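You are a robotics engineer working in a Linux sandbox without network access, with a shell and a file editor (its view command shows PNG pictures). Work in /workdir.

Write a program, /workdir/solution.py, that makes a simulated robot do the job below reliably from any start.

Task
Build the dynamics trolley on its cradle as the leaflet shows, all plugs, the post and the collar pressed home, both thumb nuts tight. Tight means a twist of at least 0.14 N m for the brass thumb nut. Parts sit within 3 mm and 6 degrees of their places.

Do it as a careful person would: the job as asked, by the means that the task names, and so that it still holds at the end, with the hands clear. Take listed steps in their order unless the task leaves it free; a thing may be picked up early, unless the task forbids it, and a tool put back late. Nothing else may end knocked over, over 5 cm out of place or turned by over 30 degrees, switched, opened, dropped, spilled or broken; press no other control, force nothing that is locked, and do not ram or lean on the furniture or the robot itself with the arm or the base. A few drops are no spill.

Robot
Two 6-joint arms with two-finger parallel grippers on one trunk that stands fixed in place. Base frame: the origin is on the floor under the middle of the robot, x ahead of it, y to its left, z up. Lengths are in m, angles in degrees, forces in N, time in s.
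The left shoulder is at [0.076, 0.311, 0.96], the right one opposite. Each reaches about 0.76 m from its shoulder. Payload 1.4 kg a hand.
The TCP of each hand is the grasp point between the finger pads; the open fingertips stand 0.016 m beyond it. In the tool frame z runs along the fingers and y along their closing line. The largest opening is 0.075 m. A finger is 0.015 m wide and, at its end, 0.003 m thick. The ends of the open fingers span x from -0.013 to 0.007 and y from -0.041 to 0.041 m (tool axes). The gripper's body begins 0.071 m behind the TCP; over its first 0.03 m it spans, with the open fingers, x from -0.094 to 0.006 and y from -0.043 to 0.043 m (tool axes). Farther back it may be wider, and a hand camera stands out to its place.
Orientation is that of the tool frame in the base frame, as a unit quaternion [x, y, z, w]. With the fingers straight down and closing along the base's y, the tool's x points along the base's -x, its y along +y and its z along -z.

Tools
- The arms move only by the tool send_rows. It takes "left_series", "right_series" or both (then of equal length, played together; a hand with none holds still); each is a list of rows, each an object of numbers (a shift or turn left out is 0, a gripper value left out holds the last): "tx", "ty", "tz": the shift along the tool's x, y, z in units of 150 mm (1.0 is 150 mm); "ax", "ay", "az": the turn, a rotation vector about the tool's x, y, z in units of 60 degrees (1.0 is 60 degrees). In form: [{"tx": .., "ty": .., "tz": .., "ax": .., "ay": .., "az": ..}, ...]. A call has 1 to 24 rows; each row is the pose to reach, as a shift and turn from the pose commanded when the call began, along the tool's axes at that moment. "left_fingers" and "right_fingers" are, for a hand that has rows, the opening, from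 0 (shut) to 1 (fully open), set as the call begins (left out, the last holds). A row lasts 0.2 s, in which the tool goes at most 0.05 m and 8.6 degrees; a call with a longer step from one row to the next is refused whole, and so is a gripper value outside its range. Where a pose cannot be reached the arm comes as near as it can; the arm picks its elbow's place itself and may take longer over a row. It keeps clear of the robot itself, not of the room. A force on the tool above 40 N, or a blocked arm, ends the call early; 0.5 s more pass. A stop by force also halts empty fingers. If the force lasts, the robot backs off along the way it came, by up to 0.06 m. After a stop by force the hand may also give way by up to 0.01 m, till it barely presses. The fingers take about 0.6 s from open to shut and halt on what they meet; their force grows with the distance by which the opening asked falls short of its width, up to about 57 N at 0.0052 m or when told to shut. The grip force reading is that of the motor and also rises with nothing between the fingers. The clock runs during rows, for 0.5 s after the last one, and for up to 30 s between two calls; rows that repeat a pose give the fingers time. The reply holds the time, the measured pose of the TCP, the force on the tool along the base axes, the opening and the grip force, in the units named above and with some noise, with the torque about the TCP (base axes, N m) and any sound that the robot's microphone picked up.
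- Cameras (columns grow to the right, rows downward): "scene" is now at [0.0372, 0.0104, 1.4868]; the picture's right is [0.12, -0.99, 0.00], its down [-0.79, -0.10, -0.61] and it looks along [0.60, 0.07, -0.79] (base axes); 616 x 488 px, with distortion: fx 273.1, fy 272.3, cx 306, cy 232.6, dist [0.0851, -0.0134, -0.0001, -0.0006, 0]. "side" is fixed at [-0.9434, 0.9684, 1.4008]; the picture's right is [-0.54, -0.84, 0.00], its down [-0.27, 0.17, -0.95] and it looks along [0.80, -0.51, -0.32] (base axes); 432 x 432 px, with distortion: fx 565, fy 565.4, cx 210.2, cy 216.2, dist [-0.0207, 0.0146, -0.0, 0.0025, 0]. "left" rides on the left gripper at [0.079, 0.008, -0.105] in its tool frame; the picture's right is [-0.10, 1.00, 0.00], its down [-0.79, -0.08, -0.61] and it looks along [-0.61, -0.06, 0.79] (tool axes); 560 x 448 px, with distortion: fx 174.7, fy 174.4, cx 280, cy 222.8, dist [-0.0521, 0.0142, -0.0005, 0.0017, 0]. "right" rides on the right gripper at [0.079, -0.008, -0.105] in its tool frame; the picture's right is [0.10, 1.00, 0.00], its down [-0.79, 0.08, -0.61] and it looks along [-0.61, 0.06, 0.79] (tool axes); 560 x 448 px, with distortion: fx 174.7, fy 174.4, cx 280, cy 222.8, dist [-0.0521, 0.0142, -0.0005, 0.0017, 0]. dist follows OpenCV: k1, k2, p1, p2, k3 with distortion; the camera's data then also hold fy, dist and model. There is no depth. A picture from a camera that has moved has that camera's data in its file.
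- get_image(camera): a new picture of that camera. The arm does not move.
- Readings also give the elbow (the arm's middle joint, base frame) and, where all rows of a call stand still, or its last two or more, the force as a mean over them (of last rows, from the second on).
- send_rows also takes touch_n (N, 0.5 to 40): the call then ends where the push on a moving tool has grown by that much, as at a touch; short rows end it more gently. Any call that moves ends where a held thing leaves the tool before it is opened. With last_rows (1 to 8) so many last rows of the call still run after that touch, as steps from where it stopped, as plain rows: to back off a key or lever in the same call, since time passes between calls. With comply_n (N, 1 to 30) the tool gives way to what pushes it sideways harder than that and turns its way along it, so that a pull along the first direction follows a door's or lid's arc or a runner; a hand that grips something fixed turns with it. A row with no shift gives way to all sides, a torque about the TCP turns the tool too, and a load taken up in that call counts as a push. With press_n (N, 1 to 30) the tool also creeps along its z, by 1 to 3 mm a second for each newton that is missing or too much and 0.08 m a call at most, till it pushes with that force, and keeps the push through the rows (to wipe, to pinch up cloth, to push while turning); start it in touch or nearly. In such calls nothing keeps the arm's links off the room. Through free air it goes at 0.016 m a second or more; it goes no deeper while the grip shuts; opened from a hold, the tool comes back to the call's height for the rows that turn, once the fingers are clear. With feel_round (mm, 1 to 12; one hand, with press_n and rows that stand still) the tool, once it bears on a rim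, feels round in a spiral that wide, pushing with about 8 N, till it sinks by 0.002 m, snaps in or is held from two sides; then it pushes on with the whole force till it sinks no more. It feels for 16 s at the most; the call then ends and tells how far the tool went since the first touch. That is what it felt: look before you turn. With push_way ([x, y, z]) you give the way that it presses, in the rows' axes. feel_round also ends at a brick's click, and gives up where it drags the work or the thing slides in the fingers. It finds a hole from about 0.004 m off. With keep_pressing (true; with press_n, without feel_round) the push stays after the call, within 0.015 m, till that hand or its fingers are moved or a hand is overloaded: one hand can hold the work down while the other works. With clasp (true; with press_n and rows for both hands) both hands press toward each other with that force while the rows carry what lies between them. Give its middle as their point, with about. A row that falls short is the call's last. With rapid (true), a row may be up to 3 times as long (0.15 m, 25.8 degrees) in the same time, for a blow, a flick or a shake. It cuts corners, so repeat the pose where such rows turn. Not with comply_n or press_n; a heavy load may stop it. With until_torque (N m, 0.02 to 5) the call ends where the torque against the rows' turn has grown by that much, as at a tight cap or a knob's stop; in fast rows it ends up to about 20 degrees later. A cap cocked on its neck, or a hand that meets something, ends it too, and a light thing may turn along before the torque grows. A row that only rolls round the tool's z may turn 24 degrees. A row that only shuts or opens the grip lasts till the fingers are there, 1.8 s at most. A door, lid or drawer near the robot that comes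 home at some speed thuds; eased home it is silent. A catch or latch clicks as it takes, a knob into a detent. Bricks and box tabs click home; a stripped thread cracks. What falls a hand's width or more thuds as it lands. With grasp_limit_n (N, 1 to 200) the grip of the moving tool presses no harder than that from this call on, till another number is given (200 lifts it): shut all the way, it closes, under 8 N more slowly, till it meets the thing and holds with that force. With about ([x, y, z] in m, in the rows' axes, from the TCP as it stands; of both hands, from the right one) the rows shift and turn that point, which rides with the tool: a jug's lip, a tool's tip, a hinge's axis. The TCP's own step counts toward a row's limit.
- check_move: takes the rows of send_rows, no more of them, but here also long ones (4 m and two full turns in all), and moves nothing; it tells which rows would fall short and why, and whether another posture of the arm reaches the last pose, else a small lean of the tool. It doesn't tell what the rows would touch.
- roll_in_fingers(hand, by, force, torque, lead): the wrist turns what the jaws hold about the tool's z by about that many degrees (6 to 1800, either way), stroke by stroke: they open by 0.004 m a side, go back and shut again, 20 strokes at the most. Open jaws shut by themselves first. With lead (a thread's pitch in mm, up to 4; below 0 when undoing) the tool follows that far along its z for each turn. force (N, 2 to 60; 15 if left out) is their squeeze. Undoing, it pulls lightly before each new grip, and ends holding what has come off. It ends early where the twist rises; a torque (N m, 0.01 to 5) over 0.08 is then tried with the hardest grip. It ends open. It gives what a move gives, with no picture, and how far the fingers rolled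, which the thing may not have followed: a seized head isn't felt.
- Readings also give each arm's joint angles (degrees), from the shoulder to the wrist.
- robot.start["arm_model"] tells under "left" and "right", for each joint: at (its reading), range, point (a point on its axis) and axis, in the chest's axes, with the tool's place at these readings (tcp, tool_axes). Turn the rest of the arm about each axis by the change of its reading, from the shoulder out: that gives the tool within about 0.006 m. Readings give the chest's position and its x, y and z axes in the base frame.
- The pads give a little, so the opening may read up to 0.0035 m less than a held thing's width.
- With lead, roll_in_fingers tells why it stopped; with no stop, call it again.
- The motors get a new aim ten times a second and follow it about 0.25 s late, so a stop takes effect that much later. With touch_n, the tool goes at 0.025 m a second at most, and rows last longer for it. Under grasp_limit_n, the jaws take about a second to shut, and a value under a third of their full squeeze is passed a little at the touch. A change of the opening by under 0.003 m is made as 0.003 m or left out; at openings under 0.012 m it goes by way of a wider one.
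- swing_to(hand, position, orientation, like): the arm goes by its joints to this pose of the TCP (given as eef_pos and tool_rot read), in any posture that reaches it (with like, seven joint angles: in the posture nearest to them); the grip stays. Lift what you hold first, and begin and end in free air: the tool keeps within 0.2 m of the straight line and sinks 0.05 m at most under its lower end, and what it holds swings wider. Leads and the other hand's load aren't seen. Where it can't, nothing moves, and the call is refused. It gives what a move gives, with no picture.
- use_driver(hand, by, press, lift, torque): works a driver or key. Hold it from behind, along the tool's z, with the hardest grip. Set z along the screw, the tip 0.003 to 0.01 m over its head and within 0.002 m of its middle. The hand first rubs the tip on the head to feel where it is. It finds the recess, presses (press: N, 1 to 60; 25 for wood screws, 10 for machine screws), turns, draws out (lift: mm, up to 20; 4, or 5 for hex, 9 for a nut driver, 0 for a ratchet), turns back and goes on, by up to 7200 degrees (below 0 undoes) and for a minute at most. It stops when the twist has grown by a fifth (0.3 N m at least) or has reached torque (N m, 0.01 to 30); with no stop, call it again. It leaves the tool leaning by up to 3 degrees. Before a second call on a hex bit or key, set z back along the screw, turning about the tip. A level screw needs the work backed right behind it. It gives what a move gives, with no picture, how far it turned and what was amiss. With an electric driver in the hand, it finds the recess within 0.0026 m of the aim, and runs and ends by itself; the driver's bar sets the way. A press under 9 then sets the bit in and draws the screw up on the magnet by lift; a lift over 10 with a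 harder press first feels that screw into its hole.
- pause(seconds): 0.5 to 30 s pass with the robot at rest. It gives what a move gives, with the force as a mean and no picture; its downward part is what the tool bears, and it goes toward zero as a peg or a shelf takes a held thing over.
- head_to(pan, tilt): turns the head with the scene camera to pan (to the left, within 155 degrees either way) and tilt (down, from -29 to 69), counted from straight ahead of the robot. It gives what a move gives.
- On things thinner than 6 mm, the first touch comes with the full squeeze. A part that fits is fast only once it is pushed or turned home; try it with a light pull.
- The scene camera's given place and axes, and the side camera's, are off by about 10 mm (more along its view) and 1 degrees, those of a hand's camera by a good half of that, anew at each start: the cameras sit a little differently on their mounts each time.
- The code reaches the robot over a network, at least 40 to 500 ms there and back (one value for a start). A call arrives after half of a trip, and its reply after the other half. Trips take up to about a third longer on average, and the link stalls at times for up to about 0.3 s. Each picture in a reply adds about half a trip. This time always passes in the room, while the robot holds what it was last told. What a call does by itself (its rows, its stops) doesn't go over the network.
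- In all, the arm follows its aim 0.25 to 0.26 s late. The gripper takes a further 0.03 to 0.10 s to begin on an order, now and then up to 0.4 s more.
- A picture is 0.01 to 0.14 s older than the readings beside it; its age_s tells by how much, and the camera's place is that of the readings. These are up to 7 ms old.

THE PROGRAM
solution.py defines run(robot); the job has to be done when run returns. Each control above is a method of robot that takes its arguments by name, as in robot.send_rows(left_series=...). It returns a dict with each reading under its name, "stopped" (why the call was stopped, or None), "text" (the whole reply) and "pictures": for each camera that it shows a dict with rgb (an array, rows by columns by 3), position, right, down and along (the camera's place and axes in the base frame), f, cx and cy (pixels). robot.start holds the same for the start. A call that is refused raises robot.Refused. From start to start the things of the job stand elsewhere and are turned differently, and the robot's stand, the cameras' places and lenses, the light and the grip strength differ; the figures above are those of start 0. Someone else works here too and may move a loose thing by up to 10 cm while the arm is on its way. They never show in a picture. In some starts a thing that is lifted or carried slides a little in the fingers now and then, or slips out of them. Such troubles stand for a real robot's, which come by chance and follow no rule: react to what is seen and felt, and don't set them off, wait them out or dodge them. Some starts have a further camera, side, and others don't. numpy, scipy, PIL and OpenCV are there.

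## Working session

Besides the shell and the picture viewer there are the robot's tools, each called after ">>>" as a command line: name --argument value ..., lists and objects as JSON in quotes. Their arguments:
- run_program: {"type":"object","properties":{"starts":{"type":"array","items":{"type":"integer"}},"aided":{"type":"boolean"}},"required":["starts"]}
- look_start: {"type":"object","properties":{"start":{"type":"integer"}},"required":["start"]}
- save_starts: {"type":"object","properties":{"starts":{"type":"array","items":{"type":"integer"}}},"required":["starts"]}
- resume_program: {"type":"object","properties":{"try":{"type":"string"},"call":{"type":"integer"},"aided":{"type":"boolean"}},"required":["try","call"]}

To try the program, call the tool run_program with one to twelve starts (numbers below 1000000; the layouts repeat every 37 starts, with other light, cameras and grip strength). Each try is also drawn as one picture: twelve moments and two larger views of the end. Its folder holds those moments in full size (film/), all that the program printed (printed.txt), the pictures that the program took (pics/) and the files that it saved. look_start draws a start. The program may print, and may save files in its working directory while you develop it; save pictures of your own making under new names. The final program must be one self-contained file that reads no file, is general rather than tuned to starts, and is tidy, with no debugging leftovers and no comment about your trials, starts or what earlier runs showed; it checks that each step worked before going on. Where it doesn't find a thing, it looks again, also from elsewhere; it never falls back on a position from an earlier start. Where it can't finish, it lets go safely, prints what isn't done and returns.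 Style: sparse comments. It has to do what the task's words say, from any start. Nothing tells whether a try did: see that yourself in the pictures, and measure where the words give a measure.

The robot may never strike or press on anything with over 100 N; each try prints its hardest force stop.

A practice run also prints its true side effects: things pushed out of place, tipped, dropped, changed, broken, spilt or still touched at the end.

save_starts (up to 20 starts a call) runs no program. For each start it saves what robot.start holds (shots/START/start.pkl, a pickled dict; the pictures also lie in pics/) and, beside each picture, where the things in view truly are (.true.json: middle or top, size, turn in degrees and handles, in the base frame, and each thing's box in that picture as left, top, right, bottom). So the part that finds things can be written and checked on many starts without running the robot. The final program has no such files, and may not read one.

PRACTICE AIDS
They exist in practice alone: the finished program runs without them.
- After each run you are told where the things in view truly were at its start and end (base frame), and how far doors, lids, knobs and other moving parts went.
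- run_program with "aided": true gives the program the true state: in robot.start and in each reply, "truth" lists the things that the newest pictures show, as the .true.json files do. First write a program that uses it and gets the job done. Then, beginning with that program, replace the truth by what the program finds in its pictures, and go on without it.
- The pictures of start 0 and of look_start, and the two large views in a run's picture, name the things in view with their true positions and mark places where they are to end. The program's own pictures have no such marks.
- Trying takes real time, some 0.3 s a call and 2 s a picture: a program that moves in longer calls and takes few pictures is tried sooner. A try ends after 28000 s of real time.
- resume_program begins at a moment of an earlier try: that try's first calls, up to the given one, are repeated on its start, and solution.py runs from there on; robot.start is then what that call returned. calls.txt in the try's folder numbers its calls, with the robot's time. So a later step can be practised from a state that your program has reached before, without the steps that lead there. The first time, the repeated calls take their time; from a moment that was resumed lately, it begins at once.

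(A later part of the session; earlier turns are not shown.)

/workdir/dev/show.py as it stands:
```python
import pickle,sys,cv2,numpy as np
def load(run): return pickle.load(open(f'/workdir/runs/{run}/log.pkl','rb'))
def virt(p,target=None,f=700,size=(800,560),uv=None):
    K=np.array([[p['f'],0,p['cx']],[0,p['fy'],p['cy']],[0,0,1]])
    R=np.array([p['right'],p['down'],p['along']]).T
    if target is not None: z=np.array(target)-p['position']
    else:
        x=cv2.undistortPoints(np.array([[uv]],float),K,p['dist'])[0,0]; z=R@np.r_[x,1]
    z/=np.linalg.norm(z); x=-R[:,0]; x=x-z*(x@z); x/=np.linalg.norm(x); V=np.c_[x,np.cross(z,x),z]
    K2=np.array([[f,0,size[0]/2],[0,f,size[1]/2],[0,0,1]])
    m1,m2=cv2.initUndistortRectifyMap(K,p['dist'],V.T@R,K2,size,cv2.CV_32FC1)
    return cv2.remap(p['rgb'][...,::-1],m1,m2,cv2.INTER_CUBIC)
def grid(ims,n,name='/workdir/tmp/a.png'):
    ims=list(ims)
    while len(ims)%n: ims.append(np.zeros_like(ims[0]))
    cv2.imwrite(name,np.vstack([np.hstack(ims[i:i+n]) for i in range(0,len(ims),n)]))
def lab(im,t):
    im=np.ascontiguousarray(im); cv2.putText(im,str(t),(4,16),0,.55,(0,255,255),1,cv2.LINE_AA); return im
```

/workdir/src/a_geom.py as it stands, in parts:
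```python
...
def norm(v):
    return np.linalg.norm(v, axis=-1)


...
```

```bash
cd /workdir; cat dev/models.py dev/ba.py; cat dev/models_over.py
```

```text
TABLE, WOOD, PLATE, BROWN = (150,150,138),(175,132,86),(70,69,70),(112,70,38)
BLUE, DEEP, WHITE, RED = (40,72,132),(22,45,92),(215,210,202),(165,38,35)
YELLOW, GREEN, BRASS, BLACK = (195,145,25),(40,110,55),(160,122,42),(40,39,41)
STEEL, ALU, IRON, FINGER = (165,162,160),(150,148,152),(66,65,70),(68,67,67)
SM=(-1,1)
P=dict(
 c_Lo=125,c_Li=106,c_W=27.5,c_H=45,c_eh=115.5,c_es=8.6,c_b1=72.5,c_b2=96.5,c_hb=43.6,c_st=50,c_hs=78,c_hp=58.6,c_hf=33.4,c_pl=146,c_pw=56,c_ph=6.1,c_lug=43,c_lh=33.2,c_lw=33.6,c_cf=31,c_sb=37.7,c_sw=3.2,c_hr=2.5,c_wt=4,c_ax=84.5,c_sr=3,c_pr=8,c_bl=7.2,c_bw=8.6,c_lx=7,c_kw=27,c_kl=125,c_el=131,c_ew=14,
 b_x=125,b_y=145,b_h=22,b_hs=12,b_hr=2.8,b_kx=83,b_k1=-95,b_k2=-35,
 w_r=23,w_o=44,w_i=36,w_d=19,w_a=2.5,w_hr=5,w_hy=31,
 l_x=30,l_y=15,l_z=20,
 d_x=105,d_y=27,d_t=5,d_br=12,d_bh=14,d_hr=4,d_sx=50,d_sr=3.3,d_gx=-92,d_gl=9,d_gw=20,d_gh=9,d_gs=8.6,d_gr=2.5,
 k_x=20,k_y=9,k_z=14,k_p=12,k_r=2,k_l=10,
 m_r=24,m_h=7,r_h=11,m_i=6.5,n_r=11,n_h=14,n_i=3,o_r=12,o_h=14,o_i=6,p_r=6,p_h=46,
 u_x=8,u_y=16,u_z=17.5,u_k0=18,u_k1=29,u_kr=7,u_kz=9,u_sr=3,e_c=-14,e_r=7,e_z=9,
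 g_x=8,g_y=14,g_z=10,g_fx=15,g_fy=6.5,g_h=32,g_fz=8,
 t_x=45,t_h=55,t_n=20,t_d=25,t_rx=30,t_ry=6,t_rh=12)
def make(p,only=None):
    g=type('G',(),p); M={}
    def plug(pts): return [s for x,y in pts for s in (rod(2,(x,y),(-g.k_l+3,0),g.k_r,STEEL),rod(2,(x,y),(-g.k_l+3,-g.k_l),g.k_r,STEEL,tip=.7))]
    def chassis():
        S=[box(g.c_pl,g.c_pw,(0,g.c_ph),PLATE),box(g.c_kl,g.c_kw,(g.c_ph,g.c_cf),BROWN),box(g.c_Lo,g.c_W,(g.c_cf,g.c_hf-.1),BLUE),box(g.c_Li,g.c_W-g.c_wt,(g.c_cf,g.c_hf),DEEP,drawn=False)]
        for s in SM:
            S+=[box((s*g.c_Li,s*g.c_Lo),g.c_W,(g.c_hf,g.c_H),WHITE if s<0 else RED),rod(2,(s*g.c_st,0),(g.c_hf,g.c_hp),g.c_pr,BLUE),rod(2,(s*g.c_st,0),(g.c_hp,g.c_hs),g.c_sr,STEEL),box((s*g.c_kl,s*g.c_el),g.c_ew,(g.c_ph,g.c_lh),BROWN)]
            S+=[box(g.c_ax-g.c_sw,(s*(g.c_W-g.c_wt),s*g.c_W),(g.c_hf-.1,g.c_H),BLUE)]
            for b in (g.c_b1,g.c_b2): S+=[box((s*b-g.c_bl,s*b+g.c_bl),g.c_bw,(g.c_hf,g.c_hb),BLUE),hole(s*b,0,g.c_hb,g.c_hr,(12,22,50))]
            for t in SM:
                wall=(t*(g.c_W-g.c_wt),t*g.c_W)
                S+=[hole(s*g.c_eh,t*g.c_es,g.c_H,g.c_hr,(85,82,76) if s<0 else (75,12,12)),box((s*(g.c_ax+g.c_sw),s*g.c_Li),wall,(g.c_hf-.1,g.c_H),BLUE),box((s*g.c_ax-g.c_sw,s*g.c_ax+g.c_sw),wall,(g.c_hf,g.c_sb),(185,182,176)),box((s*g.c_lug-g.c_lx,s*g.c_lug+g.c_lx),(t*g.c_W,t*g.c_lw),(g.c_ph,g.c_lh),BROWN)]
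        return S
    def ring(c,r,z,w):
        a=np.linspace(0,2*np.pi,11); return [Solid([(c+(r+dr)*np.cos(t),(r+dr)*np.sin(t),z+dz) for t in a[i:i+2] for dr in (-w,w) for dz in (-w,w)],(125,122,120),drawn=False) for i in range(10)]
    F=dict(chassis=chassis,
      lboard=lambda:[box(g.b_x,g.b_y,(0,g.b_h),WOOD)]+[hole(g.b_kx+s*g.b_hs,y,g.b_h,g.b_hr,(55,38,20)) for s in SM for y in (g.b_k1,g.b_k2)],
      rboard=lambda:[box(g.b_x,g.b_y,(0,g.b_h),WOOD),box(g.t_rx,(110-g.t_ry,108.5),(g.b_h,g.b_h+g.t_rh),(160,120,78)),box(g.t_rx,(111.5,110+g.t_ry),(g.b_h,g.b_h+g.t_rh),(160,120,78))],
      wheels=lambda:[rod(1,(0,0),(-g.w_i,g.w_i),g.w_a,(135,130,128))]+[x for s in SM for x in (rod(1,(0,0),(s*g.w_i,s*g.w_o),g.w_r,BLACK),rod(1,(0,0),(s*(g.w_i-.1),s*(g.w_o+.1)),g.w_d,(190,183,172)),rod(1,(0,0),(s*g.w_hy,s*g.w_i),g.w_hr,(180,173,162),drawn=False))],
      ballast=lambda:[box(g.l_x,g.l_y,(0,g.l_z),IRON)],
      deck=lambda:[box(g.d_x,g.d_y,(0,g.d_t),ALU),rod(2,(0,0),(g.d_t,g.d_bh),g.d_br,BLACK),hole(0,0,g.d_bh,g.d_hr,(12,12,12)),box((g.d_gx-g.d_gl,g.d_gx+g.d_gl),g.d_gw,(g.d_t,g.d_gh),GREEN)]+[x for s in SM for x in (hole(s*g.d_sx,0,g.d_t,g.d_sr,(60,55,52)),hole(g.d_gx,s*g.d_gs,g.d_gh,g.d_gr,(18,50,25)))],
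      keeper=lambda:[box(g.k_x,g.k_y,(0,g.k_z),YELLOW)]+plug([(-g.k_p,0),(g.k_p,0)]),
      brass=lambda:[rod(2,(0,0),(0,g.m_h),g.m_r,BRASS)],
      redmass=lambda:[rod(2,(0,0),(0,g.r_h),g.m_r,RED),hole(0,0,g.r_h,g.m_i,(80,25,20))],
      nut=lambda:[rod(2,(0,0),(0,g.n_h),g.n_r,BRASS),hole(0,0,g.n_h,g.n_i,(45,30,10))],
      collar=lambda:[rod(2,(0,0),(0,g.o_h),g.o_r,(52,51,54)),hole(0,0,g.o_h,g.o_i,(20,18,17))],
      post=lambda:[rod(2,(0,0),(0,g.p_h),g.p_r,(135,125,118))],
      buffer=lambda:[box(g.u_x,g.u_y,(0,g.u_z),RED),rod(0,(0,g.u_kz),(g.u_x,g.u_k0),g.u_sr,STEEL),rod(0,(0,g.u_kz),(g.u_k0,g.u_k1),g.u_kr,BLACK)]+plug([(0,-g.c_es),(0,g.c_es)]),
      eye=lambda:[box(g.u_x,g.u_y,(0,g.u_z),WHITE)]+ring(g.e_c,g.e_r,g.e_z,1.1)+plug([(0,-g.c_es),(0,g.c_es)]),
      clip=lambda:[box(g.g_x,g.g_y,(0,g.g_z),GREEN),box(g.g_fx,g.g_fy,(g.g_fz,g.g_h),GREEN)]+plug([(0,-g.c_es),(0,g.c_es)]),
      card=lambda:[box(g.t_x,1,(0,g.t_d),BLACK)]+[box((s*g.t_n,s*g.t_x),1,(g.t_d,g.t_h),BLACK) for s in SM])
    return {k:(Shape(*f()) if only is None else np.vstack([s.corners for s in f()])) for k,f in F.items() if only is None or k in only}
USES=dict(c=['chassis'],b=['lboard','rboard'],w=['wheels'],l=['ballast'],d=['deck'],k=['keeper'],m=['brass','redmass'],r=['redmass'],n=['nut'],o=['collar'],p=['post'],u=['buffer','eye'],e=['eye'],g=['clip'],t=['card','rboard'])
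import sys,pickle,os,time; sys.path.insert(0,'/workdir/dev')
for f in ('src/a_geom.py','src/c_view.py','dev/models.py'): exec(open('/workdir/'+f).read())
from truth import things
from show import load,grid,lab
np.set_printoptions(precision=1,suppress=True,linewidth=170)
TAB=Shape(box((-200,400),700,(-20,0),TABLE,drawn=False))
def gripper(w):
    S=[box((-96,9),48,(-95,-58),None),rod(2,(-44,0),(-170,-90),33,None)]
    for s in SM: S.append(Solid([(x,s*(w/2+y),z) for x,y,z in ((8,-1.5,18),(-8,-1.5,18),(8,4,18),(-8,4,18),(8,-1.5,-60),(8,30,-60),(-92,-1.5,-60),(-92,30,-60))],None))
    return Shape(*S)
GR=gripper(75)
def overlay(pic,o,scale=3,box=None):
    im=cv2.resize(pic.rgb[...,::-1].astype(np.uint8),None,fx=scale,fy=scale,interpolation=cv2.INTER_CUBIC)
    if len(o.uv):
      for (u,v),m in zip((o.uv+.5)*scale-.5,o.match()): cv2.circle(im,(int(u*16),int(v*16)),14,(0,255,0) if m>.3 else (255,0,255),-1,cv2.LINE_AA,4)
    if box: im=im[box[1]*scale:box[3]*scale,box[0]*scale:box[2]*scale]
    return cv2.rotate(im,cv2.ROTATE_180)
def camjac(o,cam):
    G=twist_map(cam); J=np.concatenate([o.slope,np.cross(o.points[:,None],o.slope)],2)
    return -J@G,J
rng=np.random.default_rng(0)
def coarse(pic,cam,bodies,want,sig):
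    C=np.diag(np.array(sig)**2); 
    for blur,reach,N in ((2.5,4,4000),(2.5,4,1500),(1.5,2.5,1500),(1.,2,1000),(.7,1.5,600)):
        o=Outline(pic,cam,bodies,want,5,reach); pick=rng.permutation(len(o.uv))[:250]
        D=rng.multivariate_normal(np.zeros(6),C,N); D[0]=0
        uv=o.uv[pick]+np.einsum('nij,kj->kni',camjac(o,cam)[0][pick],D)
        sc=o.match(uv,blur,reach,pick).mean(1); top=np.argsort(-sc)[:25]
        cam=cam@step(D[top[0]]); C=np.cov((D[top]-D[top[0]]).T)+.02*C
    return cam,sc[top[0]]
def refine(pic,cam,bodies,want):
    for reach in (3,2,2):
        o=Outline(pic,cam,bodies,want); off,w=o.measure(o.uv,reach); J=np.einsum('ni,nij->nj',o.normal,camjac(o,cam)[0]); d=np.zeros(6)
        for i in range(5):
            W=w/(1+((off-J@d)/(reach/3))**2); d=np.linalg.solve(J.T@(J*W[:,None])+np.diag([.01]*3+[100]*3),J.T@(W*off))
        cam=cam@step(d)
    return cam
def scene(s,cradle):
    th=things(s); g=lambda n:[x for x in th if x['name']==n]
    def T(x,z): return at(x['centre'][0]*1e3,x['centre'][1]*1e3,740+z)@turn(EZ,x['yaw'])
    Lb=T(g('trolley deck')[0],0)@at(0,-110); Rb=T(g('timing card')[0],0)@at(0,-110)
    B=[('chassis',at(*cradle,740)@turn(EZ,-90)),('lboard',Lb),('rboard',Rb),('deck',Lb@at(0,110,32)),('ballast',Lb@at(-60,45,22)),('wheels',Lb@at(-76,-65,45)),('wheels',Lb@at(2,-65,45)),('card',Rb@at(0,110,22)),('clip',Rb@at(-85,45,22)),('eye',Rb@at(-5,45,22)),('buffer',Rb@at(64,45,22)),('brass',Rb@at(-80,-25,32)),('brass',Rb@at(0,-25,32)),('redmass',Rb@at(80,-25,32)),('nut',Rb@at(-85,-100,22)),('nut',Rb@at(-20,-100,22)),('collar',Rb@at(35,-100,22)),('post',Rb@at(85,-100,22))]
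    for k in g('axle keeper'): B.append(('keeper',T(k,9)@turn(EX,90)@at(0,0,-2) if k['tilt']>45 else T(k,22)))
    return B
MOUNT={h:np.array([[-.097*s,-.787,-.609,79.2],[.9953,-.077*s,-.0595*s,8*s],[0,-.612,.791,-105.2],[0,0,0,1]]) for h,s in (('left',1),('right',-1))}
if __name__=='__main__':
    M=make(P); B=scene(7,(445,47)); V=[]
    L=load('006_start7'); prev={}
    for i,x in enumerate(L):
        if x['tag']=='leaf': continue
        pic=Picture(x['pic']); t0=time.time()
        def bodies(cam): return [(M[n],T) for n,T in B]+[(TAB,at(440,0,740)),(GR,cam@inv(MOUNT[x['hand']]))]
        cam=pic.stated; want=range(len(B))
        cam,sc=coarse(pic,cam,bodies(cam),want,[9,9,9,.06,.06,.05]); cam,sc=coarse(pic,cam,bodies(cam),want,[3,3,3,.02,.02,.02]); cam=refine(pic,cam,bodies(cam),want)
        o=Outline(pic,cam,bodies(cam),want); d=unstep(inv(pic.stated)@cam)
        print(i,x['tag'],'%.2f %.2f'%(sc,o.match().mean()),len(o.uv),cam[:3,3]-pic.stated[:3,3],np.degrees(cam[:3,:3]@d[3:]),'%.1fs'%(time.time()-t0))
        V.append([i,x['hand'],x['pic'],cam])
    pickle.dump((P,B,V),open('/workdir/tmp/ba0.pkl','wb'))
OVER={}
```

```bash
cd /workdir; cat dev/ba2.py dev/ex.py dev/show.py dev/truth.py tmp/k.py tmp/id2.py
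```

```text
import sys; sys.path.insert(0,'/workdir/dev')
from ba import *
import scipy.sparse as sp
P,B,V=pickle.load(open(sys.argv[1],'rb')); B=[list(b) for b in B]
import models_over; P={**globals()['P'],**P,**models_over.OVER} if len(sys.argv)>4 else P
FIX=set('b_h l_x l_y l_z d_x d_y k_z m_h r_h n_h o_h w_r m_r k_l t_h c_bl c_bw c_pr'.split())
names=[n for n in P if n not in FIX]; pics=[Picture(v[2]) for v in V]
for it,reach in enumerate(eval(sys.argv[3])):
    M=make(P); dV={}
    for n in names:
        us=USES[n[0]]+(['eye','buffer','clip'] if n=='c_es' else [])
        for k,c in make({**P,n:P[n]+.01},us).items():
            d=(c-M[k].corners)*100
            if np.abs(d).max()>1e-6: dV.setdefault(k,[]).append((names.index(n),d))
    nb,nv,ns=len(B)*6,len(V)*6,len(names); N=nb+nv+ns; Js=[];offs=[];ws=[];ms=[]
    for vi,(v,pic) in enumerate(zip(V,pics)):
        bod=lambda cam:[(M[n],T) for n,T in B]+[(TAB,at(440,0,740)),(GR,cam@inv(MOUNT[v[1]]))]
        want=range(len(B))
        if reach>=4:
            w2=[0] if v[0]<13 else want
            c0=pic.stated@inv(pics[0].stated)@V[0][3] if v[0]<13 and vi else v[3]
            cs=[refine(pic,coarse(pic,c,bod(c),w2,[5,5,5,.03,.03,.03])[0],bod(c),w2) for c in (v[3],c0)]
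            v[3]=max(cs,key=lambda c:Outline(pic,c,bod(c),w2).match().mean())
        o=Outline(pic,v[3],bod(v[3]),want); off,w=o.measure(o.uv,min(reach,3)); Jc,Jw=camjac(o,v[3]); ms.append(o.match().mean())
        J=np.zeros((len(off),N)); J[:,nb+vi*6:nb+vi*6+6]=np.einsum('ni,nij->nj',o.normal,Jc); Jw=np.einsum('ni,nij->nj',o.normal,Jw)
        for b,(n,T) in enumerate(B):
            m=np.flatnonzero(o.body==b); J[m,b*6:b*6+6]=Jw[m]@twist_map(T); S=M[n]; k=o.index[m]
            for j,d in dV.get(n,[]):
                dp=d[S.ends[k,0]]*(1-S.share[k])+d[S.ends[k,1]]*S.share[k]; J[m,nb+nv+j]=(Jw[m,:3]*(dp@T[:3,:3].T)).sum(1)
        w=w*(norm(o.points-v[3][:3,3])<380)
        Js.append(sp.csr_matrix(J));offs.append(off);ws.append(w)
    J=sp.vstack(Js).tocsr();off=np.concatenate(offs);w=np.concatenate(ws)
    pri=np.full(N,.05); pri[nb+nv:]=3
    for b,(n,T) in enumerate(B):
        pri[b*6:b*6+6]=[1,1,1e9,1e12,1e12,1e3] if n!='keeper' else [1,1e9,1,1e12,1e3,1e12]
        if n in('brass','redmass','nut','collar','post'): pri[b*6+5]=1e12
    pri[:6]=1e12
    d=np.zeros(N)
    for i in range(6):
        W=w/(1+((off-J@d)/(reach/4))**2); H=(J.T@sp.diags(W)@J).toarray(); d=np.linalg.solve(H+np.diag(pri),J.T@(W*off))
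    for b in range(len(B)): B[b][1]=B[b][1]@step(d[b*6:b*6+6])
    for vi,v in enumerate(V): v[3]=v[3]@step(d[nb+vi*6:nb+vi*6+6])
    for j,n in enumerate(names): P[n]+=d[nb+nv+j]
    print(it,'match %.3f min %.2f'%(np.mean(ms),min(ms)),'res %.3f'%np.sqrt((W*(off-J@d)**2).sum()/W.sum()))
pickle.dump((P,B,V),open(sys.argv[2],'wb'))
print(' '.join('%s=%.1f%s'%(n,P[n],'?' if H[nb+nv+j,nb+nv+j]<5 else '') for j,n in enumerate(names)))
for n,T in B:
    ref=B[1][1] if T[1,3]>100 else B[2][1]; d=unstep(inv(ref)@T if 'board' not in n else T); print(n,d[:3],'%.1f'%np.degrees(d[5]),end='; ')
M=make(P)
def ov(i,box):
    vi=[v[0] for v in V].index(i); v=V[vi]; o=Outline(pics[vi],v[3],[(M[n],T) for n,T in B]+[(TAB,at(440,0,740)),(GR,v[3]@inv(MOUNT[v[1]]))],range(len(B)),3)
    return lab(overlay(pics[vi],o,3,box),i)
grid([ov(i,(130,30,430,200)) for i in (0,5,13,19,29,37)],2)
import numpy as np, pickle, cv2, sys
from scipy.spatial.transform import Rotation as Rot
sys.path.insert(0,'/workdir/tmp')
from k import Kin
DOWN=Rot.from_quat([0,1,0,0])
def ori(yaw=0,pitch=0,roll=0):
    return Rot.from_euler('z',yaw,degrees=True)*Rot.from_euler('y',-pitch,degrees=True)*DOWN*Rot.from_euler('z',roll,degrees=True)
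class Ex:
    def __init__(s,robot):
        s.r=robot; s.log=[]; s.last=robot.start
        s.cmd={h:(np.array(robot.start[h+'_eef_pos']),Rot.from_quat(robot.start[h+'_tool_rot'])) for h in ('left','right')}
        m=pickle.load(open('/workdir/shots/0/start.pkl','rb'))['arm_model']
        s.k={h:Kin(m[h]) for h in s.cmd}
    def q(s,h): return np.radians(np.delete(s.last[h+'_joint angles'],2))
    def ok(s,h,pos,R):
        q,e=s.k[h].ik(np.array(pos),R.as_matrix(),s.q(h)); return e<1e-3 and q[2]>np.radians(20)
    def go(s,hand,pos,R,step=.03,hold=2,**kw):
        if not s.ok(hand,pos,R): print('UNREACH',hand,pos); return None
        while True:
            p0,R0=s.cmd[hand]
            d=R0.inv().apply(np.array(pos)-p0); w=(R0.inv()*R).as_rotvec(degrees=True)
            n=int(max(np.linalg.norm(d)/step,np.linalg.norm(w)/6))+1
            m=min(n+hold,24); f=min(1,m/n)
            rows=[dict(zip(('tx','ty','tz','ax','ay','az'),map(float,np.r_[d/0.15,w/60]*min(1,(i+1)/n)))) for i in range(m)]
            r=s.r.send_rows(**{hand+'_series':rows},**kw); s.last=r
            s.cmd[hand]=(p0+R0.apply(d*f),R0*Rot.from_rotvec(w*f,degrees=True))
            if f==1 or r['stopped']: break
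        if r['stopped']: print('STOP',r['stopped'])
        return r
    def pic(s,hand,tag=''):
        r=s.r.get_image(camera=hand)
        s.log.append(dict(tag=tag,hand=hand,pic=r['pictures'][hand],truth=r.get('truth'),read=s.last,cmd=s.cmd.get(hand)))
        print(len(s.log)-1,tag,hand,s.last.get(hand+'_eef_pos'))
        return r
    def view(s,hand,pos,yaw=0,pitch=0,roll=0,tag='',**kw):
        if s.go(hand,pos,ori(yaw,pitch,roll),**kw): s.pic(hand,tag)
    def save(s): pickle.dump(s.log,open('log.pkl','wb'))
import pickle,sys,cv2,numpy as np
def load(run): return pickle.load(open(f'/workdir/runs/{run}/log.pkl','rb'))
def virt(p,target=None,f=700,size=(800,560),uv=None):
    K=np.array([[p['f'],0,p['cx']],[0,p['fy'],p['cy']],[0,0,1]])
    R=np.array([p['right'],p['down'],p['along']]).T
    if target is not None: z=np.array(target)-p['position']
    else:
        x=cv2.undistortPoints(np.array([[uv]],float),K,p['dist'])[0,0]; z=R@np.r_[x,1]
    z/=np.linalg.norm(z); x=-R[:,0]; x=x-z*(x@z); x/=np.linalg.norm(x); V=np.c_[x,np.cross(z,x),z]
    K2=np.array([[f,0,size[0]/2],[0,f,size[1]/2],[0,0,1]])
    m1,m2=cv2.initUndistortRectifyMap(K,p['dist'],V.T@R,K2,size,cv2.CV_32FC1)
    return cv2.remap(p['rgb'][...,::-1],m1,m2,cv2.INTER_CUBIC)
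def grid(ims,n,name='/workdir/tmp/a.png'):
    ims=list(ims)
    while len(ims)%n: ims.append(np.zeros_like(ims[0]))
    cv2.imwrite(name,np.vstack([np.hstack(ims[i:i+n]) for i in range(0,len(ims),n)]))
def lab(im,t):
    im=np.ascontiguousarray(im); cv2.putText(im,str(t),(4,16),0,.55,(0,255,255),1,cv2.LINE_AA); return im
import json,numpy as np
def things(s):
    th=[]
    for c in ['scene','left','right','side']:
        try: t=json.load(open(f'/workdir/shots/{s}/pics/000_{c}.true.json'))['things']
        except: continue
        for x in t:
            if not any(y['name']==x['name'] and np.allclose(y['centre'],x['centre'],atol=.002) for y in th): th.append(x)
    return th
import pickle,numpy as np,cv2
from scipy.spatial.transform import Rotation as Rot
class Kin:
    def __init__(s,m,chest=np.array([0,0,.96])):
        s.idx=[i for i in range(7) if np.linalg.norm(m['axis'][i])>.5]
        s.at=np.radians(np.array(m['at'])[s.idx]); s.lim=np.radians(np.array(m['range'])[s.idx])
        s.pt=np.array(m['point'])[s.idx]+chest; s.ax=np.array(m['axis'])[s.idx]; s.ax/=np.linalg.norm(s.ax,axis=1)[:,None]
        s.tcp=np.array(m['tcp'])+chest; s.R=Rot.from_matrix(np.array(m['tool_axes']).T).as_matrix()
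    def fk(s,q):
        R=np.eye(3);t=np.zeros(3);P=[];A=[]
        for i in range(6):
            P.append(R@s.pt[i]+t);A.append(R@s.ax[i])
            Q=cv2.Rodrigues(s.ax[i]*(q[i]-s.at[i]))[0]
            t=t+R@(s.pt[i]-Q@s.pt[i]);R=R@Q
        p=R@s.tcp+t;P=np.array(P);A=np.array(A)
        return p,R@s.R,np.vstack([np.cross(A,p-P).T,A.T])
    def ik(s,p,R,q):
        q=q.copy()
        for i in range(60):
            p0,R0,J=s.fk(q);e=np.r_[p-p0,cv2.Rodrigues(R@R0.T)[0].ravel()*.2];J[3:]*=.2
            if np.linalg.norm(e)<1e-5:break
            dq=np.linalg.solve(J.T@J+1e-5*np.eye(6),J.T@e);dq*=min(1,.4/np.abs(dq).max())
            q=np.clip(q+dq,s.lim[:,0],s.lim[:,1])
        return q,np.linalg.norm(e)
if __name__=='__main__':
    d=pickle.load(open('shots/0/start.pkl','rb'))
    k=Kin(d['arm_model']['left'])
    print(k.fk(np.radians([20.8, 25.7, 88.8, 38.4, 99.5, 17.9]))[0],'0.4902, 0.1519, 0.9186')
    print(k.fk(np.radians([21.2, 65.9, 17.9, 34.8, 107.4, 10.6]))[0],'0.7127, 0.092, 1.0034')
    DOWN=Rot.from_quat([0,1,0,0])
    for pitch in (0,5,10,15,20,25,30,40):
        R=(Rot.from_euler('y',-pitch,degrees=True)*DOWN).as_matrix()
        out=[]
        for z in (.75,.78,.80,.83,.86,.9):
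            q=k.at
            for x in np.arange(.3,.9,.005):
                q2,e=k.ik(np.array([x,.3,z]),R,q)
                if e>1e-3 or q2[2]<np.radians(17):break
                q=q2
            out.append('%.3f(%d,%d)'%(x-.005-.06,np.degrees(q[2]),np.degrees(q[3])))
        print(pitch,out)
    for s in range(37):
        d=pickle.load(open(f'shots/{s}/start.pkl','rb'))
        o=[]
        for c in ('left','right','scene'):
            g=cv2.cvtColor(d['pictures'][c]['rgb'],cv2.COLOR_RGB2GRAY).astype(np.float32)
            a=np.hypot(cv2.Sobel(g,-1,1,0),cv2.Sobel(g,-1,0,1));b=cv2.GaussianBlur(g,(0,0),1.5);b=np.hypot(cv2.Sobel(b,-1,1,0),cv2.Sobel(b,-1,0,1))
            o.append('%.2f/%.1f/%d'%(np.percentile(a,99.7)/np.percentile(b,99.7),np.median(np.abs(cv2.Laplacian(g,-1))),d['pictures'][c]['f']))
        print(s,o,d['left_eef_pos'],d['right_eef_pos'])
import sys; sys.path.insert(0,'tmp')
from k import *
from scipy.optimize import least_squares
np.set_printoptions(precision=2,suppress=True,linewidth=170)
rec=pickle.load(open(sys.argv[1]+'/rec.pkl','rb'))
m=pickle.load(open('shots/0/start.pkl','rb'))['arm_model']
def est(k,r,h):
    q=np.radians(np.delete(r[h+'_joint angles'],2)); M=Rot.from_quat(r[h+'_tool_rot'])
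    def f(x):
        p,R,J=k.fk(x); sg=1 if h=='left' else -1
        el=np.array([.06,.3*sg,.96])+Rot.from_euler('z',-sg*x[0]).apply([.02+.264*np.sin(x[1]),0,.264*np.cos(x[1])])
        return np.r_[(x-q)/5e-4,(p-r[h+'_eef_pos'])/1e-4,(Rot.from_matrix(R)*M.inv()).as_rotvec()/1e-3,(el-r[h+'_elbow'])/1e-4]
    return least_squares(f,q).x
for h in ('left','right'):
    k=Kin(m[h]); D={}
    for x in rec:
        q=est(k,x['r'],h); D.setdefault(x['tag'],[]).append(np.r_[np.degrees(x['q'][h]-q),(k.fk(x['q'][h])[0]-k.fk(q)[0])*1000])
    for t,v in D.items():
        v=np.array(v)
        if t=='pre':continue
        print(h,t,'mean',v.mean(0),'sd',v.std(0))
        if h=='left' and t in('up',):
            for j in range(6): print('   ',j,' '.join('%d'%round(a*100) for a in v[:,j]))
```

```bash
cd /workdir; python3 -c "
import pickle,numpy as np
np.set_printoptions(precision=1,suppress=True,linewidth=170)
P,B,V=pickle.load(open('tmp/ba1.pkl','rb'))
print({k:round(float(v),1) for k,v in P.items()})
for n,T in B: print(n,T[:3,3],round(np.degrees(np.arctan2(T[1,0],T[0,0])),1))
"; cat shots/7/pics/000_scene.true.json | head -60; ls shots/7/pics; cat solution.py
```

```text
{'c_Lo': 130.4, 'c_Li': 110.6, 'c_W': 29.0, 'c_H': 50.9, 'c_eh': 120.6, 'c_es': 9.0, 'c_b1': 76.0, 'c_b2': 101.1, 'c_hb': 49.4, 'c_st': 52.3, 'c_hs': 83.1, 'c_hp': 65.3, 'c_hf': 39.0, 'c_pl': 148.3, 'c_pw': 58.8, 'c_ph': 15.6, 'c_lug': 45.3, 'c_lh': 39.4, 'c_lw': 36.7, 'c_cf': 35.3, 'c_sb': 43.0, 'c_sw': 3.4, 'c_hr': 2.7, 'c_wt': 4.8, 'c_ax': 88.4, 'c_sr': 3.0, 'c_pr': 8.0, 'c_bl': 7.2, 'c_bw': 8.6, 'c_lx': 7.6, 'c_kw': 24.7, 'c_kl': 130.5, 'c_el': 139.3, 'c_ew': 14.7, 'b_x': 125.8, 'b_y': 140.9, 'b_h': 22.0, 'b_hs': 12.5, 'b_hr': 3.4, 'b_kx': 83.5, 'b_k1': -105.5, 'b_k2': -45.3, 'w_r': 23.0, 'w_o': 43.9, 'w_i':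 36.6, 'w_d': 19.9, 'w_a': 2.4, 'w_hr': 5.0, 'w_hy': 31.0, 'l_x': 30.0, 'l_y': 15.0, 'l_z': 20.0, 'd_x': 105.0, 'd_y': 27.0, 'd_t': 6.4, 'd_br': 12.8, 'd_bh': 13.8, 'd_hr': 4.0, 'd_sx': 52.1, 'd_sr': 3.3, 'd_gx': -90.5, 'd_gl': 9.9, 'd_gw': 19.9, 'd_gh': 11.0, 'd_gs': 9.0, 'd_gr': 2.5, 'k_x': 19.6, 'k_y': 8.1, 'k_z': 14.0, 'k_p': 12.4, 'k_r': 1.0, 'k_l': 10.0, 'm_r': 24.0, 'm_h': 7.0, 'r_h': 11.0, 'm_i': 6.6, 'n_r': 11.0, 'n_h': 14.0, 'n_i': 3.5, 'o_r': 12.0, 'o_h': 14.0, 'o_i': 6.5, 'p_r': 5.3, 'p_h': 46.6, 'u_x': 8.7, 'u_y': 15.5, 'u_z': 17.6, 'u_k0': 18.1, 'u_k1': 27.0, 'u_kr': 7.8, 'u_kz': 9.0, 'u_sr': 3.8, 'e_c': -14.0, 'e_r': 7.0, 'e_z': 9.0, 'g_x': 9.6, 'g_y': 13.8, 'g_z': 15.5, 'g_fx': 14.7, 'g_fy': 7.1, 'g_h': 31.8, 'g_fz': 12.1, 't_x': 45.1, 't_h': 55.0, 't_n': 20.3, 't_d': 25.9, 't_rx': 29.9, 't_ry': 9.1, 't_rh': 12.1}
chassis [445.  47. 740.] -90.0
lboard [404.4 363.5 740. ] -89.8
rboard [ 387.  -273.1  740. ] -92.9
deck [505.3 363.6 772. ] -90.1
ballast [440.  423.8 762. ] -90.1
wheels [328.8 439.8 785. ] -89.9
wheels [328.9 361.  785. ] -89.9
card [ 497.5 -278.3  762. ] -92.9
clip [ 436.6 -189.6  762. ] -93.0
eye [ 432.6 -269.8  762. ] -93.4
buffer [ 429.2 -340.2  762. ] -92.9
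brass [ 365.9 -191.   772. ] -93.0
brass [ 361.8 -271.2  772. ] -93.0
redmass [ 357.9 -351.5  772. ] -93.0
nut [ 291.  -181.8  762. ] -93.0
nut [ 287.8 -247.2  762. ] -93.0
collar [ 284.9 -302.4  762. ] -93.0
post [ 281.8 -352.5  762. ] -93.0
keeper [254.2 226.7 749. ] 122.8
keeper [351.5 219.4 749. ] -167.4
{"time_s": 0.0, "things": [{"name": "wheel set", "centre": [0.323, 0.441, 0.785], "size": [0.046, 0.088, 0.046], "yaw": -90.0, "tilt": 2, "foot_top_z": [0.761, 0.809], "box": [119, 212, 154, 253]}, {"name": "wheel set", "centre": [0.323, 0.363, 0.785], "size": [0.046, 0.088, 0.046], "yaw": -90.0, "tilt": 2, "foot_top_z": [0.761, 0.809], "box": [153, 215, 185, 256]}, {"name": "ballast block", "centre": [0.433, 0.425, 0.772], "size": [0.06, 0.03, 0.02], "yaw": -90.0, "tilt": 0, "foot_top_z": [0.762, 0.782], "box": [146, 191, 175, 206]}, {"name": "trolley deck", "centre": [0.498, 0.365, 0.779], "size": [0.21, 0.054, 0.014], "yaw": -90.0, "tilt": 0, "foot_top_z": [0.772, 0.786], "box": [174, 173, 233, 193]}, {"name": "brass mass", "centre": [0.359, -0.187, 0.776], "size": [0.048, 0.048, 0.007], "yaw": 177.0, "tilt": 0, "foot_top_z": [0.772, 0.779], "box": [388, 241, 408, 260]}, {"name": "brass mass", "centre": [0.355, -0.267, 0.776], "size": [0.048, 0.048, 0.007], "yaw": 177.0, "tilt": 0, "foot_top_z": [0.772, 0.779], "box": [421, 246, 443, 265]}, {"name": "red mass", "centre": [0.351, -0.347, 0.777], "size": [0.048, 0.048, 0.011], "yaw": 177.0, "tilt": 0, "foot_top_z": [0.772, 0.783], "box": [455, 251, 479, 271]}, {"name": "timing card", "centre": [0.49, -0.274, 0.789], "size": [0.09, 0.002, 0.055], "yaw": -93.0, "tilt": 0, "foot_top_z": [0.762, 0.817], "box": [412, 196, 456, 214]}, {"name": "axle keeper", "centre": [0.249, 0.23, 0.749], "size": [0.04, 0.018, 0.024], "yaw":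 123.0, "tilt": 90, "foot_top_z": [0.74, 0.758], "box": [210, 268, 229, 282]}, {"name": "brass thumb nut", "centre": [0.284, -0.179, 0.769], "size": [0.022, 0.022, 0.014], "yaw": 177.0, "tilt": 0, "foot_top_z": [0.762, 0.776], "box": [388, 274, 399, 285]}, {"name": "axle keeper", "centre": [0.345, 0.223, 0.749], "size": [0.04, 0.018, 0.024], "yaw": -169.0, "tilt": 90, "foot_top_z": [0.74, 0.758], "box": [227, 233, 238, 250]}, {"name": "brass thumb nut", "centre": [0.281, -0.244, 0.769], "size": [0.022, 0.022, 0.014], "yaw": 177.0, "tilt": 0, "foot_top_z": [0.762, 0.776], "box": [417, 279, 428, 289]}, {"name": "mass post", "centre": [0.276, -0.348, 0.778], "size": [0.012, 0.012, 0.059], "yaw": 177.0, "tilt": 0, "foot_top_z": [0.749, 0.808], "box": [466, 285, 481, 296]}, {"name": "grip collar", "centre": [0.278, -0.298, 0.769], "size": [0.024, 0.024, 0.014], "yaw": 177.0, "tilt": 0, "foot_top_z": [0.762, 0.776], "box": [440, 283, 454, 294]}, {"name": "card clip", "centre": [0.429, -0.186, 0.773], "size": [0.03, 0.028, 0.042], "yaw": -93.0, "tilt": 0, "foot_top_z": [0.752, 0.794], "box": [391, 218, 405, 233]}, {"name": "red buffer", "centre": [0.421, -0.345, 0.766], "size": [0.037, 0.032, 0.027], "yaw": -93.0, "tilt": 0, "foot_top_z": [0.752, 0.78], "box": [453, 228, 471, 242]}]}000_left.json
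000_left.png
000_left.true.json
000_right.json
000_right.png
000_right.true.json
000_scene.json
000_scene.png
000_scene.true.json
000_side.json
000_side.png
000_side.true.json
import sys; sys.path.insert(0,'/workdir/dev')
from ex import *
def run(robot):
    e=Ex(robot); L,R='left','right'; rng=np.random.default_rng(0)
    rec=[]
    def goq(seq,tag):
        kw={}
        for j,h in enumerate((L,R)):
            p0,R0=e.cmd[h]; rows=[]
            for dq in seq:
                p,M,_=e.k[h].fk(q0[j]+np.radians(dq)); M=Rot.from_matrix(M)
                d=R0.inv().apply(p-p0); w=(R0.inv()*M).as_rotvec(degrees=True)
                rows.append(dict(zip(('tx','ty','tz','ax','ay','az'),map(float,np.r_[d/0.15,w/60]))))
            kw[h+'_series']=rows; kw['rapid']=tag.startswith('dither')
            e.cmd[h]=(p,M)
        r=robot.send_rows(**kw); e.last=r; rec.append(dict(q={h:q0[j]+np.radians(seq[-1]) for j,h in enumerate((L,R))},r=r,tag=tag)); pickle.dump(rec,open('rec.pkl','wb')); return r
    e.go(R,[.45,-.2,.90],ori(0,40)); e.go(L,[.52,.12,.88],ori(0,35))
    for h in (L,R):
        r=robot.swing_to(hand=h,position=e.cmd[h][0].tolist(),orientation=e.cmd[h][1].as_quat().tolist()); print(r[h+'_eef_pos'])
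    q0=[e.k[h].ik(e.cmd[h][0],e.cmd[h][1].as_matrix(),e.q(h))[0] for h in (L,R)]
    S=np.array([1,1,1,-1,1,1.])
    goq([S*-1.,S*-2.,S*-3],'pre'); goq([S*-1.5,S*0],'pre')
    for a in np.arange(.05,2,.05): goq([S*a],'up')
    goq([S*1.,S*0,S*-1.],'pre')
    for a in np.arange(-1.05,-3,-.05): goq([S*a],'down')
    goq([S*-1.5,S*0],'pre')
    W=np.array([.4,1.4,.85,1,.65,.65])
    for i in range(12):
        c=rng.uniform(-.5,.5,6)
        goq([c+S*W*a*(-1)**k for k,a in enumerate(np.r_[1.2,2,np.linspace(2.2,0.8,14),0,0])],'dither')
    for i in range(12):
        c=rng.uniform(-.5,.5,6)
        goq([c+S*W*a*(-1)**(k//2) for k,a in enumerate(np.r_[1.2,2,np.repeat(np.linspace(1.8,0.8,9),2),0,0])],'dither2')
    for i in range(12):
        c=rng.uniform(-.5,.5,6)
        goq([c+S*a for a in (0,-1,-2,-3,-3)],'pre'); goq([c+S*a for a in (-1.5,-.75,0,.75,1.5,1.5)],'fast')
    pickle.dump(rec,open('rec.pkl','wb'))
```

View /workdir/start0/pics/000_scene.png

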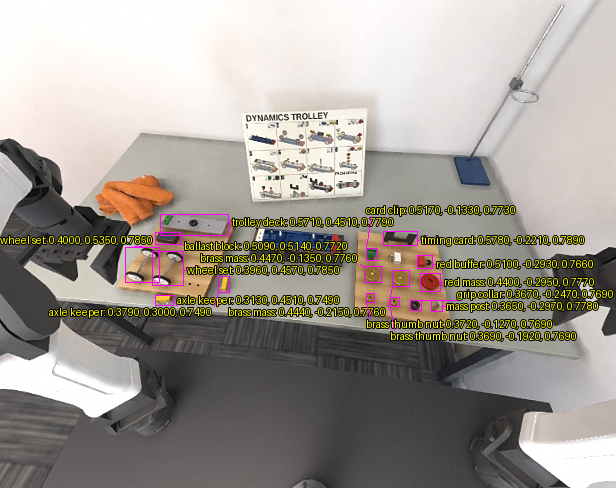

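```bash
cd /workdir; python3 -c "
import sys; sys.path.insert(0,'dev')
from show import *
L=load('006_start7')
print([(i,x['tag'],x['hand'][0],np.round(x['read'][x['hand']+'_eef_pos'],2).tolist()) for i,x in enumerate(L)])
import pickle
P,B,V=pickle.load(open('tmp/ba1.pkl','rb'))
cams={v[0]:v[3] for v in V}
def vv(i,t,f=700,size=(600,400)):
    p=dict(L[i]['pic']); c=cams[i]; p['position']=c[:3,3]/1000; p['right'],p['down'],p['along']=c[:3,:3].T
    return lab(virt(p,np.array(t)/1000,f,size),i)
def best(t,n=1):
    t=np.array(t); s=[]
    for i,c in cams.items():
        d=c[:3,:3].T@(t-c[:3,3]); 
        if d[2]>0 and d[1]/d[2]<-0.1 and d[1]/d[2]>-1.1 and abs(d[0]/d[2])<1.2: s.append((np.linalg.norm(d),i))
    return [i for _,i in sorted(s)[:n]]
ims=[]
for t in ([445,140,785],[445,47,785],[445,-45,785]):
    for i in best(t,2): ims.append(vv(i,t,600))
grid(ims,2)
"
```

```text
[(0, 'cr', 'l', [0.4, 0.04, 0.9]), (1, 'cr', 'l', [0.44, 0.11, 0.83]), (2, 'cr', 'l', [0.44, 0.05, 0.84]), (3, 'cr', 'l', [0.44, -0.03, 0.84]), (4, 'cr', 'l', [0.49, -0.02, 0.82]), (5, 'cr', 'l', [0.49, 0.05, 0.82]), (6, 'cr', 'l', [0.49, 0.12, 0.83]), (7, 'cr', 'l', [0.46, 0.12, 0.83]), (8, 'cr', 'l', [0.46, 0.05, 0.84]), (9, 'cr', 'l', [0.46, -0.03, 0.84]), (10, 'cr', 'l', [0.44, 0.06, 0.85]), (11, 'cr', 'l', [0.44, 0.1, 0.84]), (12, 'cr', 'l', [0.44, 0.0, 0.85]), (13, 'lb', 'l', [0.38, 0.36, 0.92]), (14, 'deck', 'l', [0.48, 0.41, 0.83]), (15, 'deck', 'l', [0.49, 0.32, 0.82]), (16, 'deck', 'l', [0.52, 0.42, 0.83]), (17, 'deck', 'l', [0.52, 0.32, 0.85]), (18, 'wheel', 'l', [0.43, 0.42, 0.86]), (19, 'wheel', 'l', [0.33, 0.4, 0.85]), (20, 'wheel', 'l', [0.33, 0.34, 0.86]), (21, 'keep', 'l', [0.34, 0.23, 0.82]), (22, 'keep', 'l', [0.34, 0.23, 0.8]), (23, 'keep', 'l', [0.27, 0.22, 0.8]), (24, 'keep',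 'l', [0.35, 0.21, 0.82]), (25, 'leaf', 'l', [0.57, 0.15, 0.88]), (26, 'leaf', 'l', [0.6, 0.03, 0.89]), (27, 'leaf', 'l', [0.62, 0.03, 0.96]), (28, 'leaf', 'l', [0.6, 0.15, 0.96]), (29, 'rb', 'r', [0.35, -0.26, 0.92]), (30, 'rb', 'r', [0.29, -0.19, 0.84]), (31, 'rb', 'r', [0.29, -0.26, 0.84]), (32, 'rb', 'r', [0.29, -0.34, 0.84]), (33, 'rb', 'r', [0.41, -0.35, 0.84]), (34, 'rb', 'r', [0.41, -0.26, 0.84]), (35, 'rb', 'r', [0.41, -0.19, 0.84]), (36, 'rb', 'r', [0.43, -0.19, 0.83]), (37, 'rb', 'r', [0.43, -0.26, 0.84]), (38, 'rb', 'r', [0.43, -0.34, 0.83]), (39, 'rb', 'r', [0.5, -0.27, 0.86]), (40, 'rb', 'r', [0.49, -0.27, 0.86]), (41, 'rb', 'r', [0.45, -0.25, 0.86]), (42, 'rb', 'r', [0.43, -0.17, 0.86]), (43, 'rb', 'r', [0.43, -0.27, 0.86]), (44, 'cr', 'r', [0.43, -0.0, 0.86]), (45, 'rb', 'r', [0.3, -0.25, 0.86]), (46, 'leaf', 'r', [0.59, -0.12, 0.88]), (47, 'leaf', 'r', [0.62, -0.11, 0.95])]
```

View /workdir/tmp/a.png

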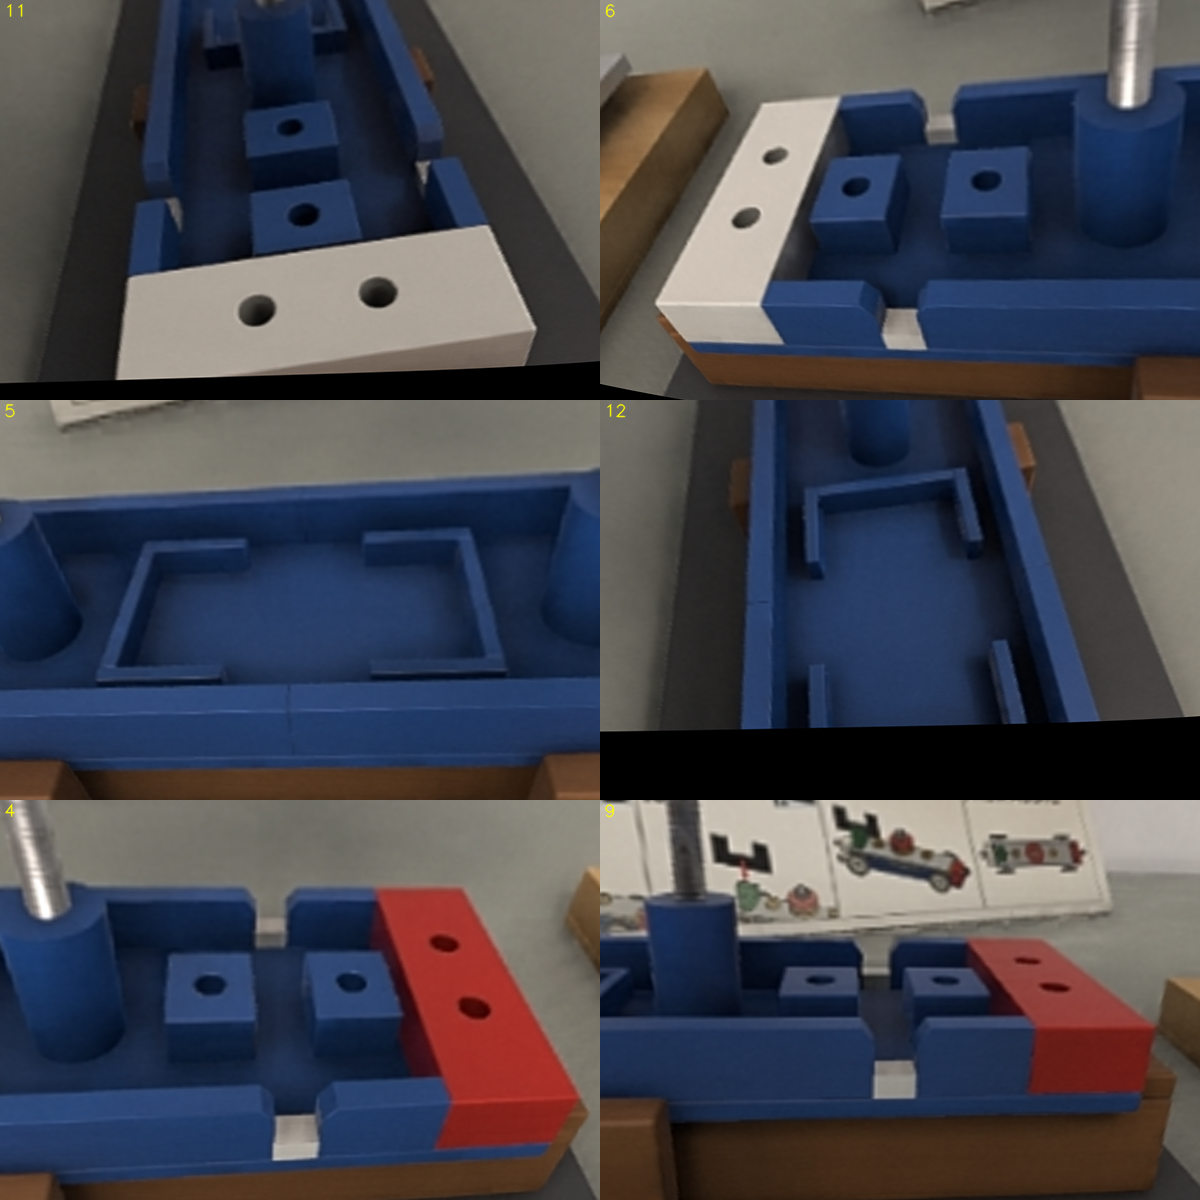

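```bash
cd /workdir; cat > tmp/vv.py <<'E'
import sys; sys.path.insert(0,'/workdir/dev')
from show import *
L=load('006_start7')
import pickle
P,B,V=pickle.load(open('/workdir/tmp/ba1.pkl','rb'))
cams={v[0]:v[3] for v in V}
def vv(i,t,f=700,size=(600,400)):
    p=dict(L[i]['pic']); c=cams[i]; p['position']=c[:3,3]/1000; p['right'],p['down'],p['along']=c[:3,:3].T
    return lab(virt(p,np.array(t)/1000,f,size),i)
def best(t,n=1):
    t=np.array(t); s=[]
    for i,c in cams.items():
        d=c[:3,:3].T@(t-c[:3,3]); 
        if d[2]>0 and d[1]/d[2]<-0.1 and d[1]/d[2]>-1.1 and abs(d[0]/d[2])<1.2: s.append((np.linalg.norm(d),i))
    return [i for _,i in sorted(s)[:n]]
E
python3 -c "
exec(open('tmp/vv.py').read())
ims=[]
for t in ([437,-190,778],[432,-270,770],[429,-340,770],[290,-215,768],[284,-330,780],[363,-230,775],[351,219,750],[329,400,785]):
    for i in best(t,2): ims.append(vv(i,t,620,(400,300)))
grid(ims,4)
"
```

```text
(no output)
```

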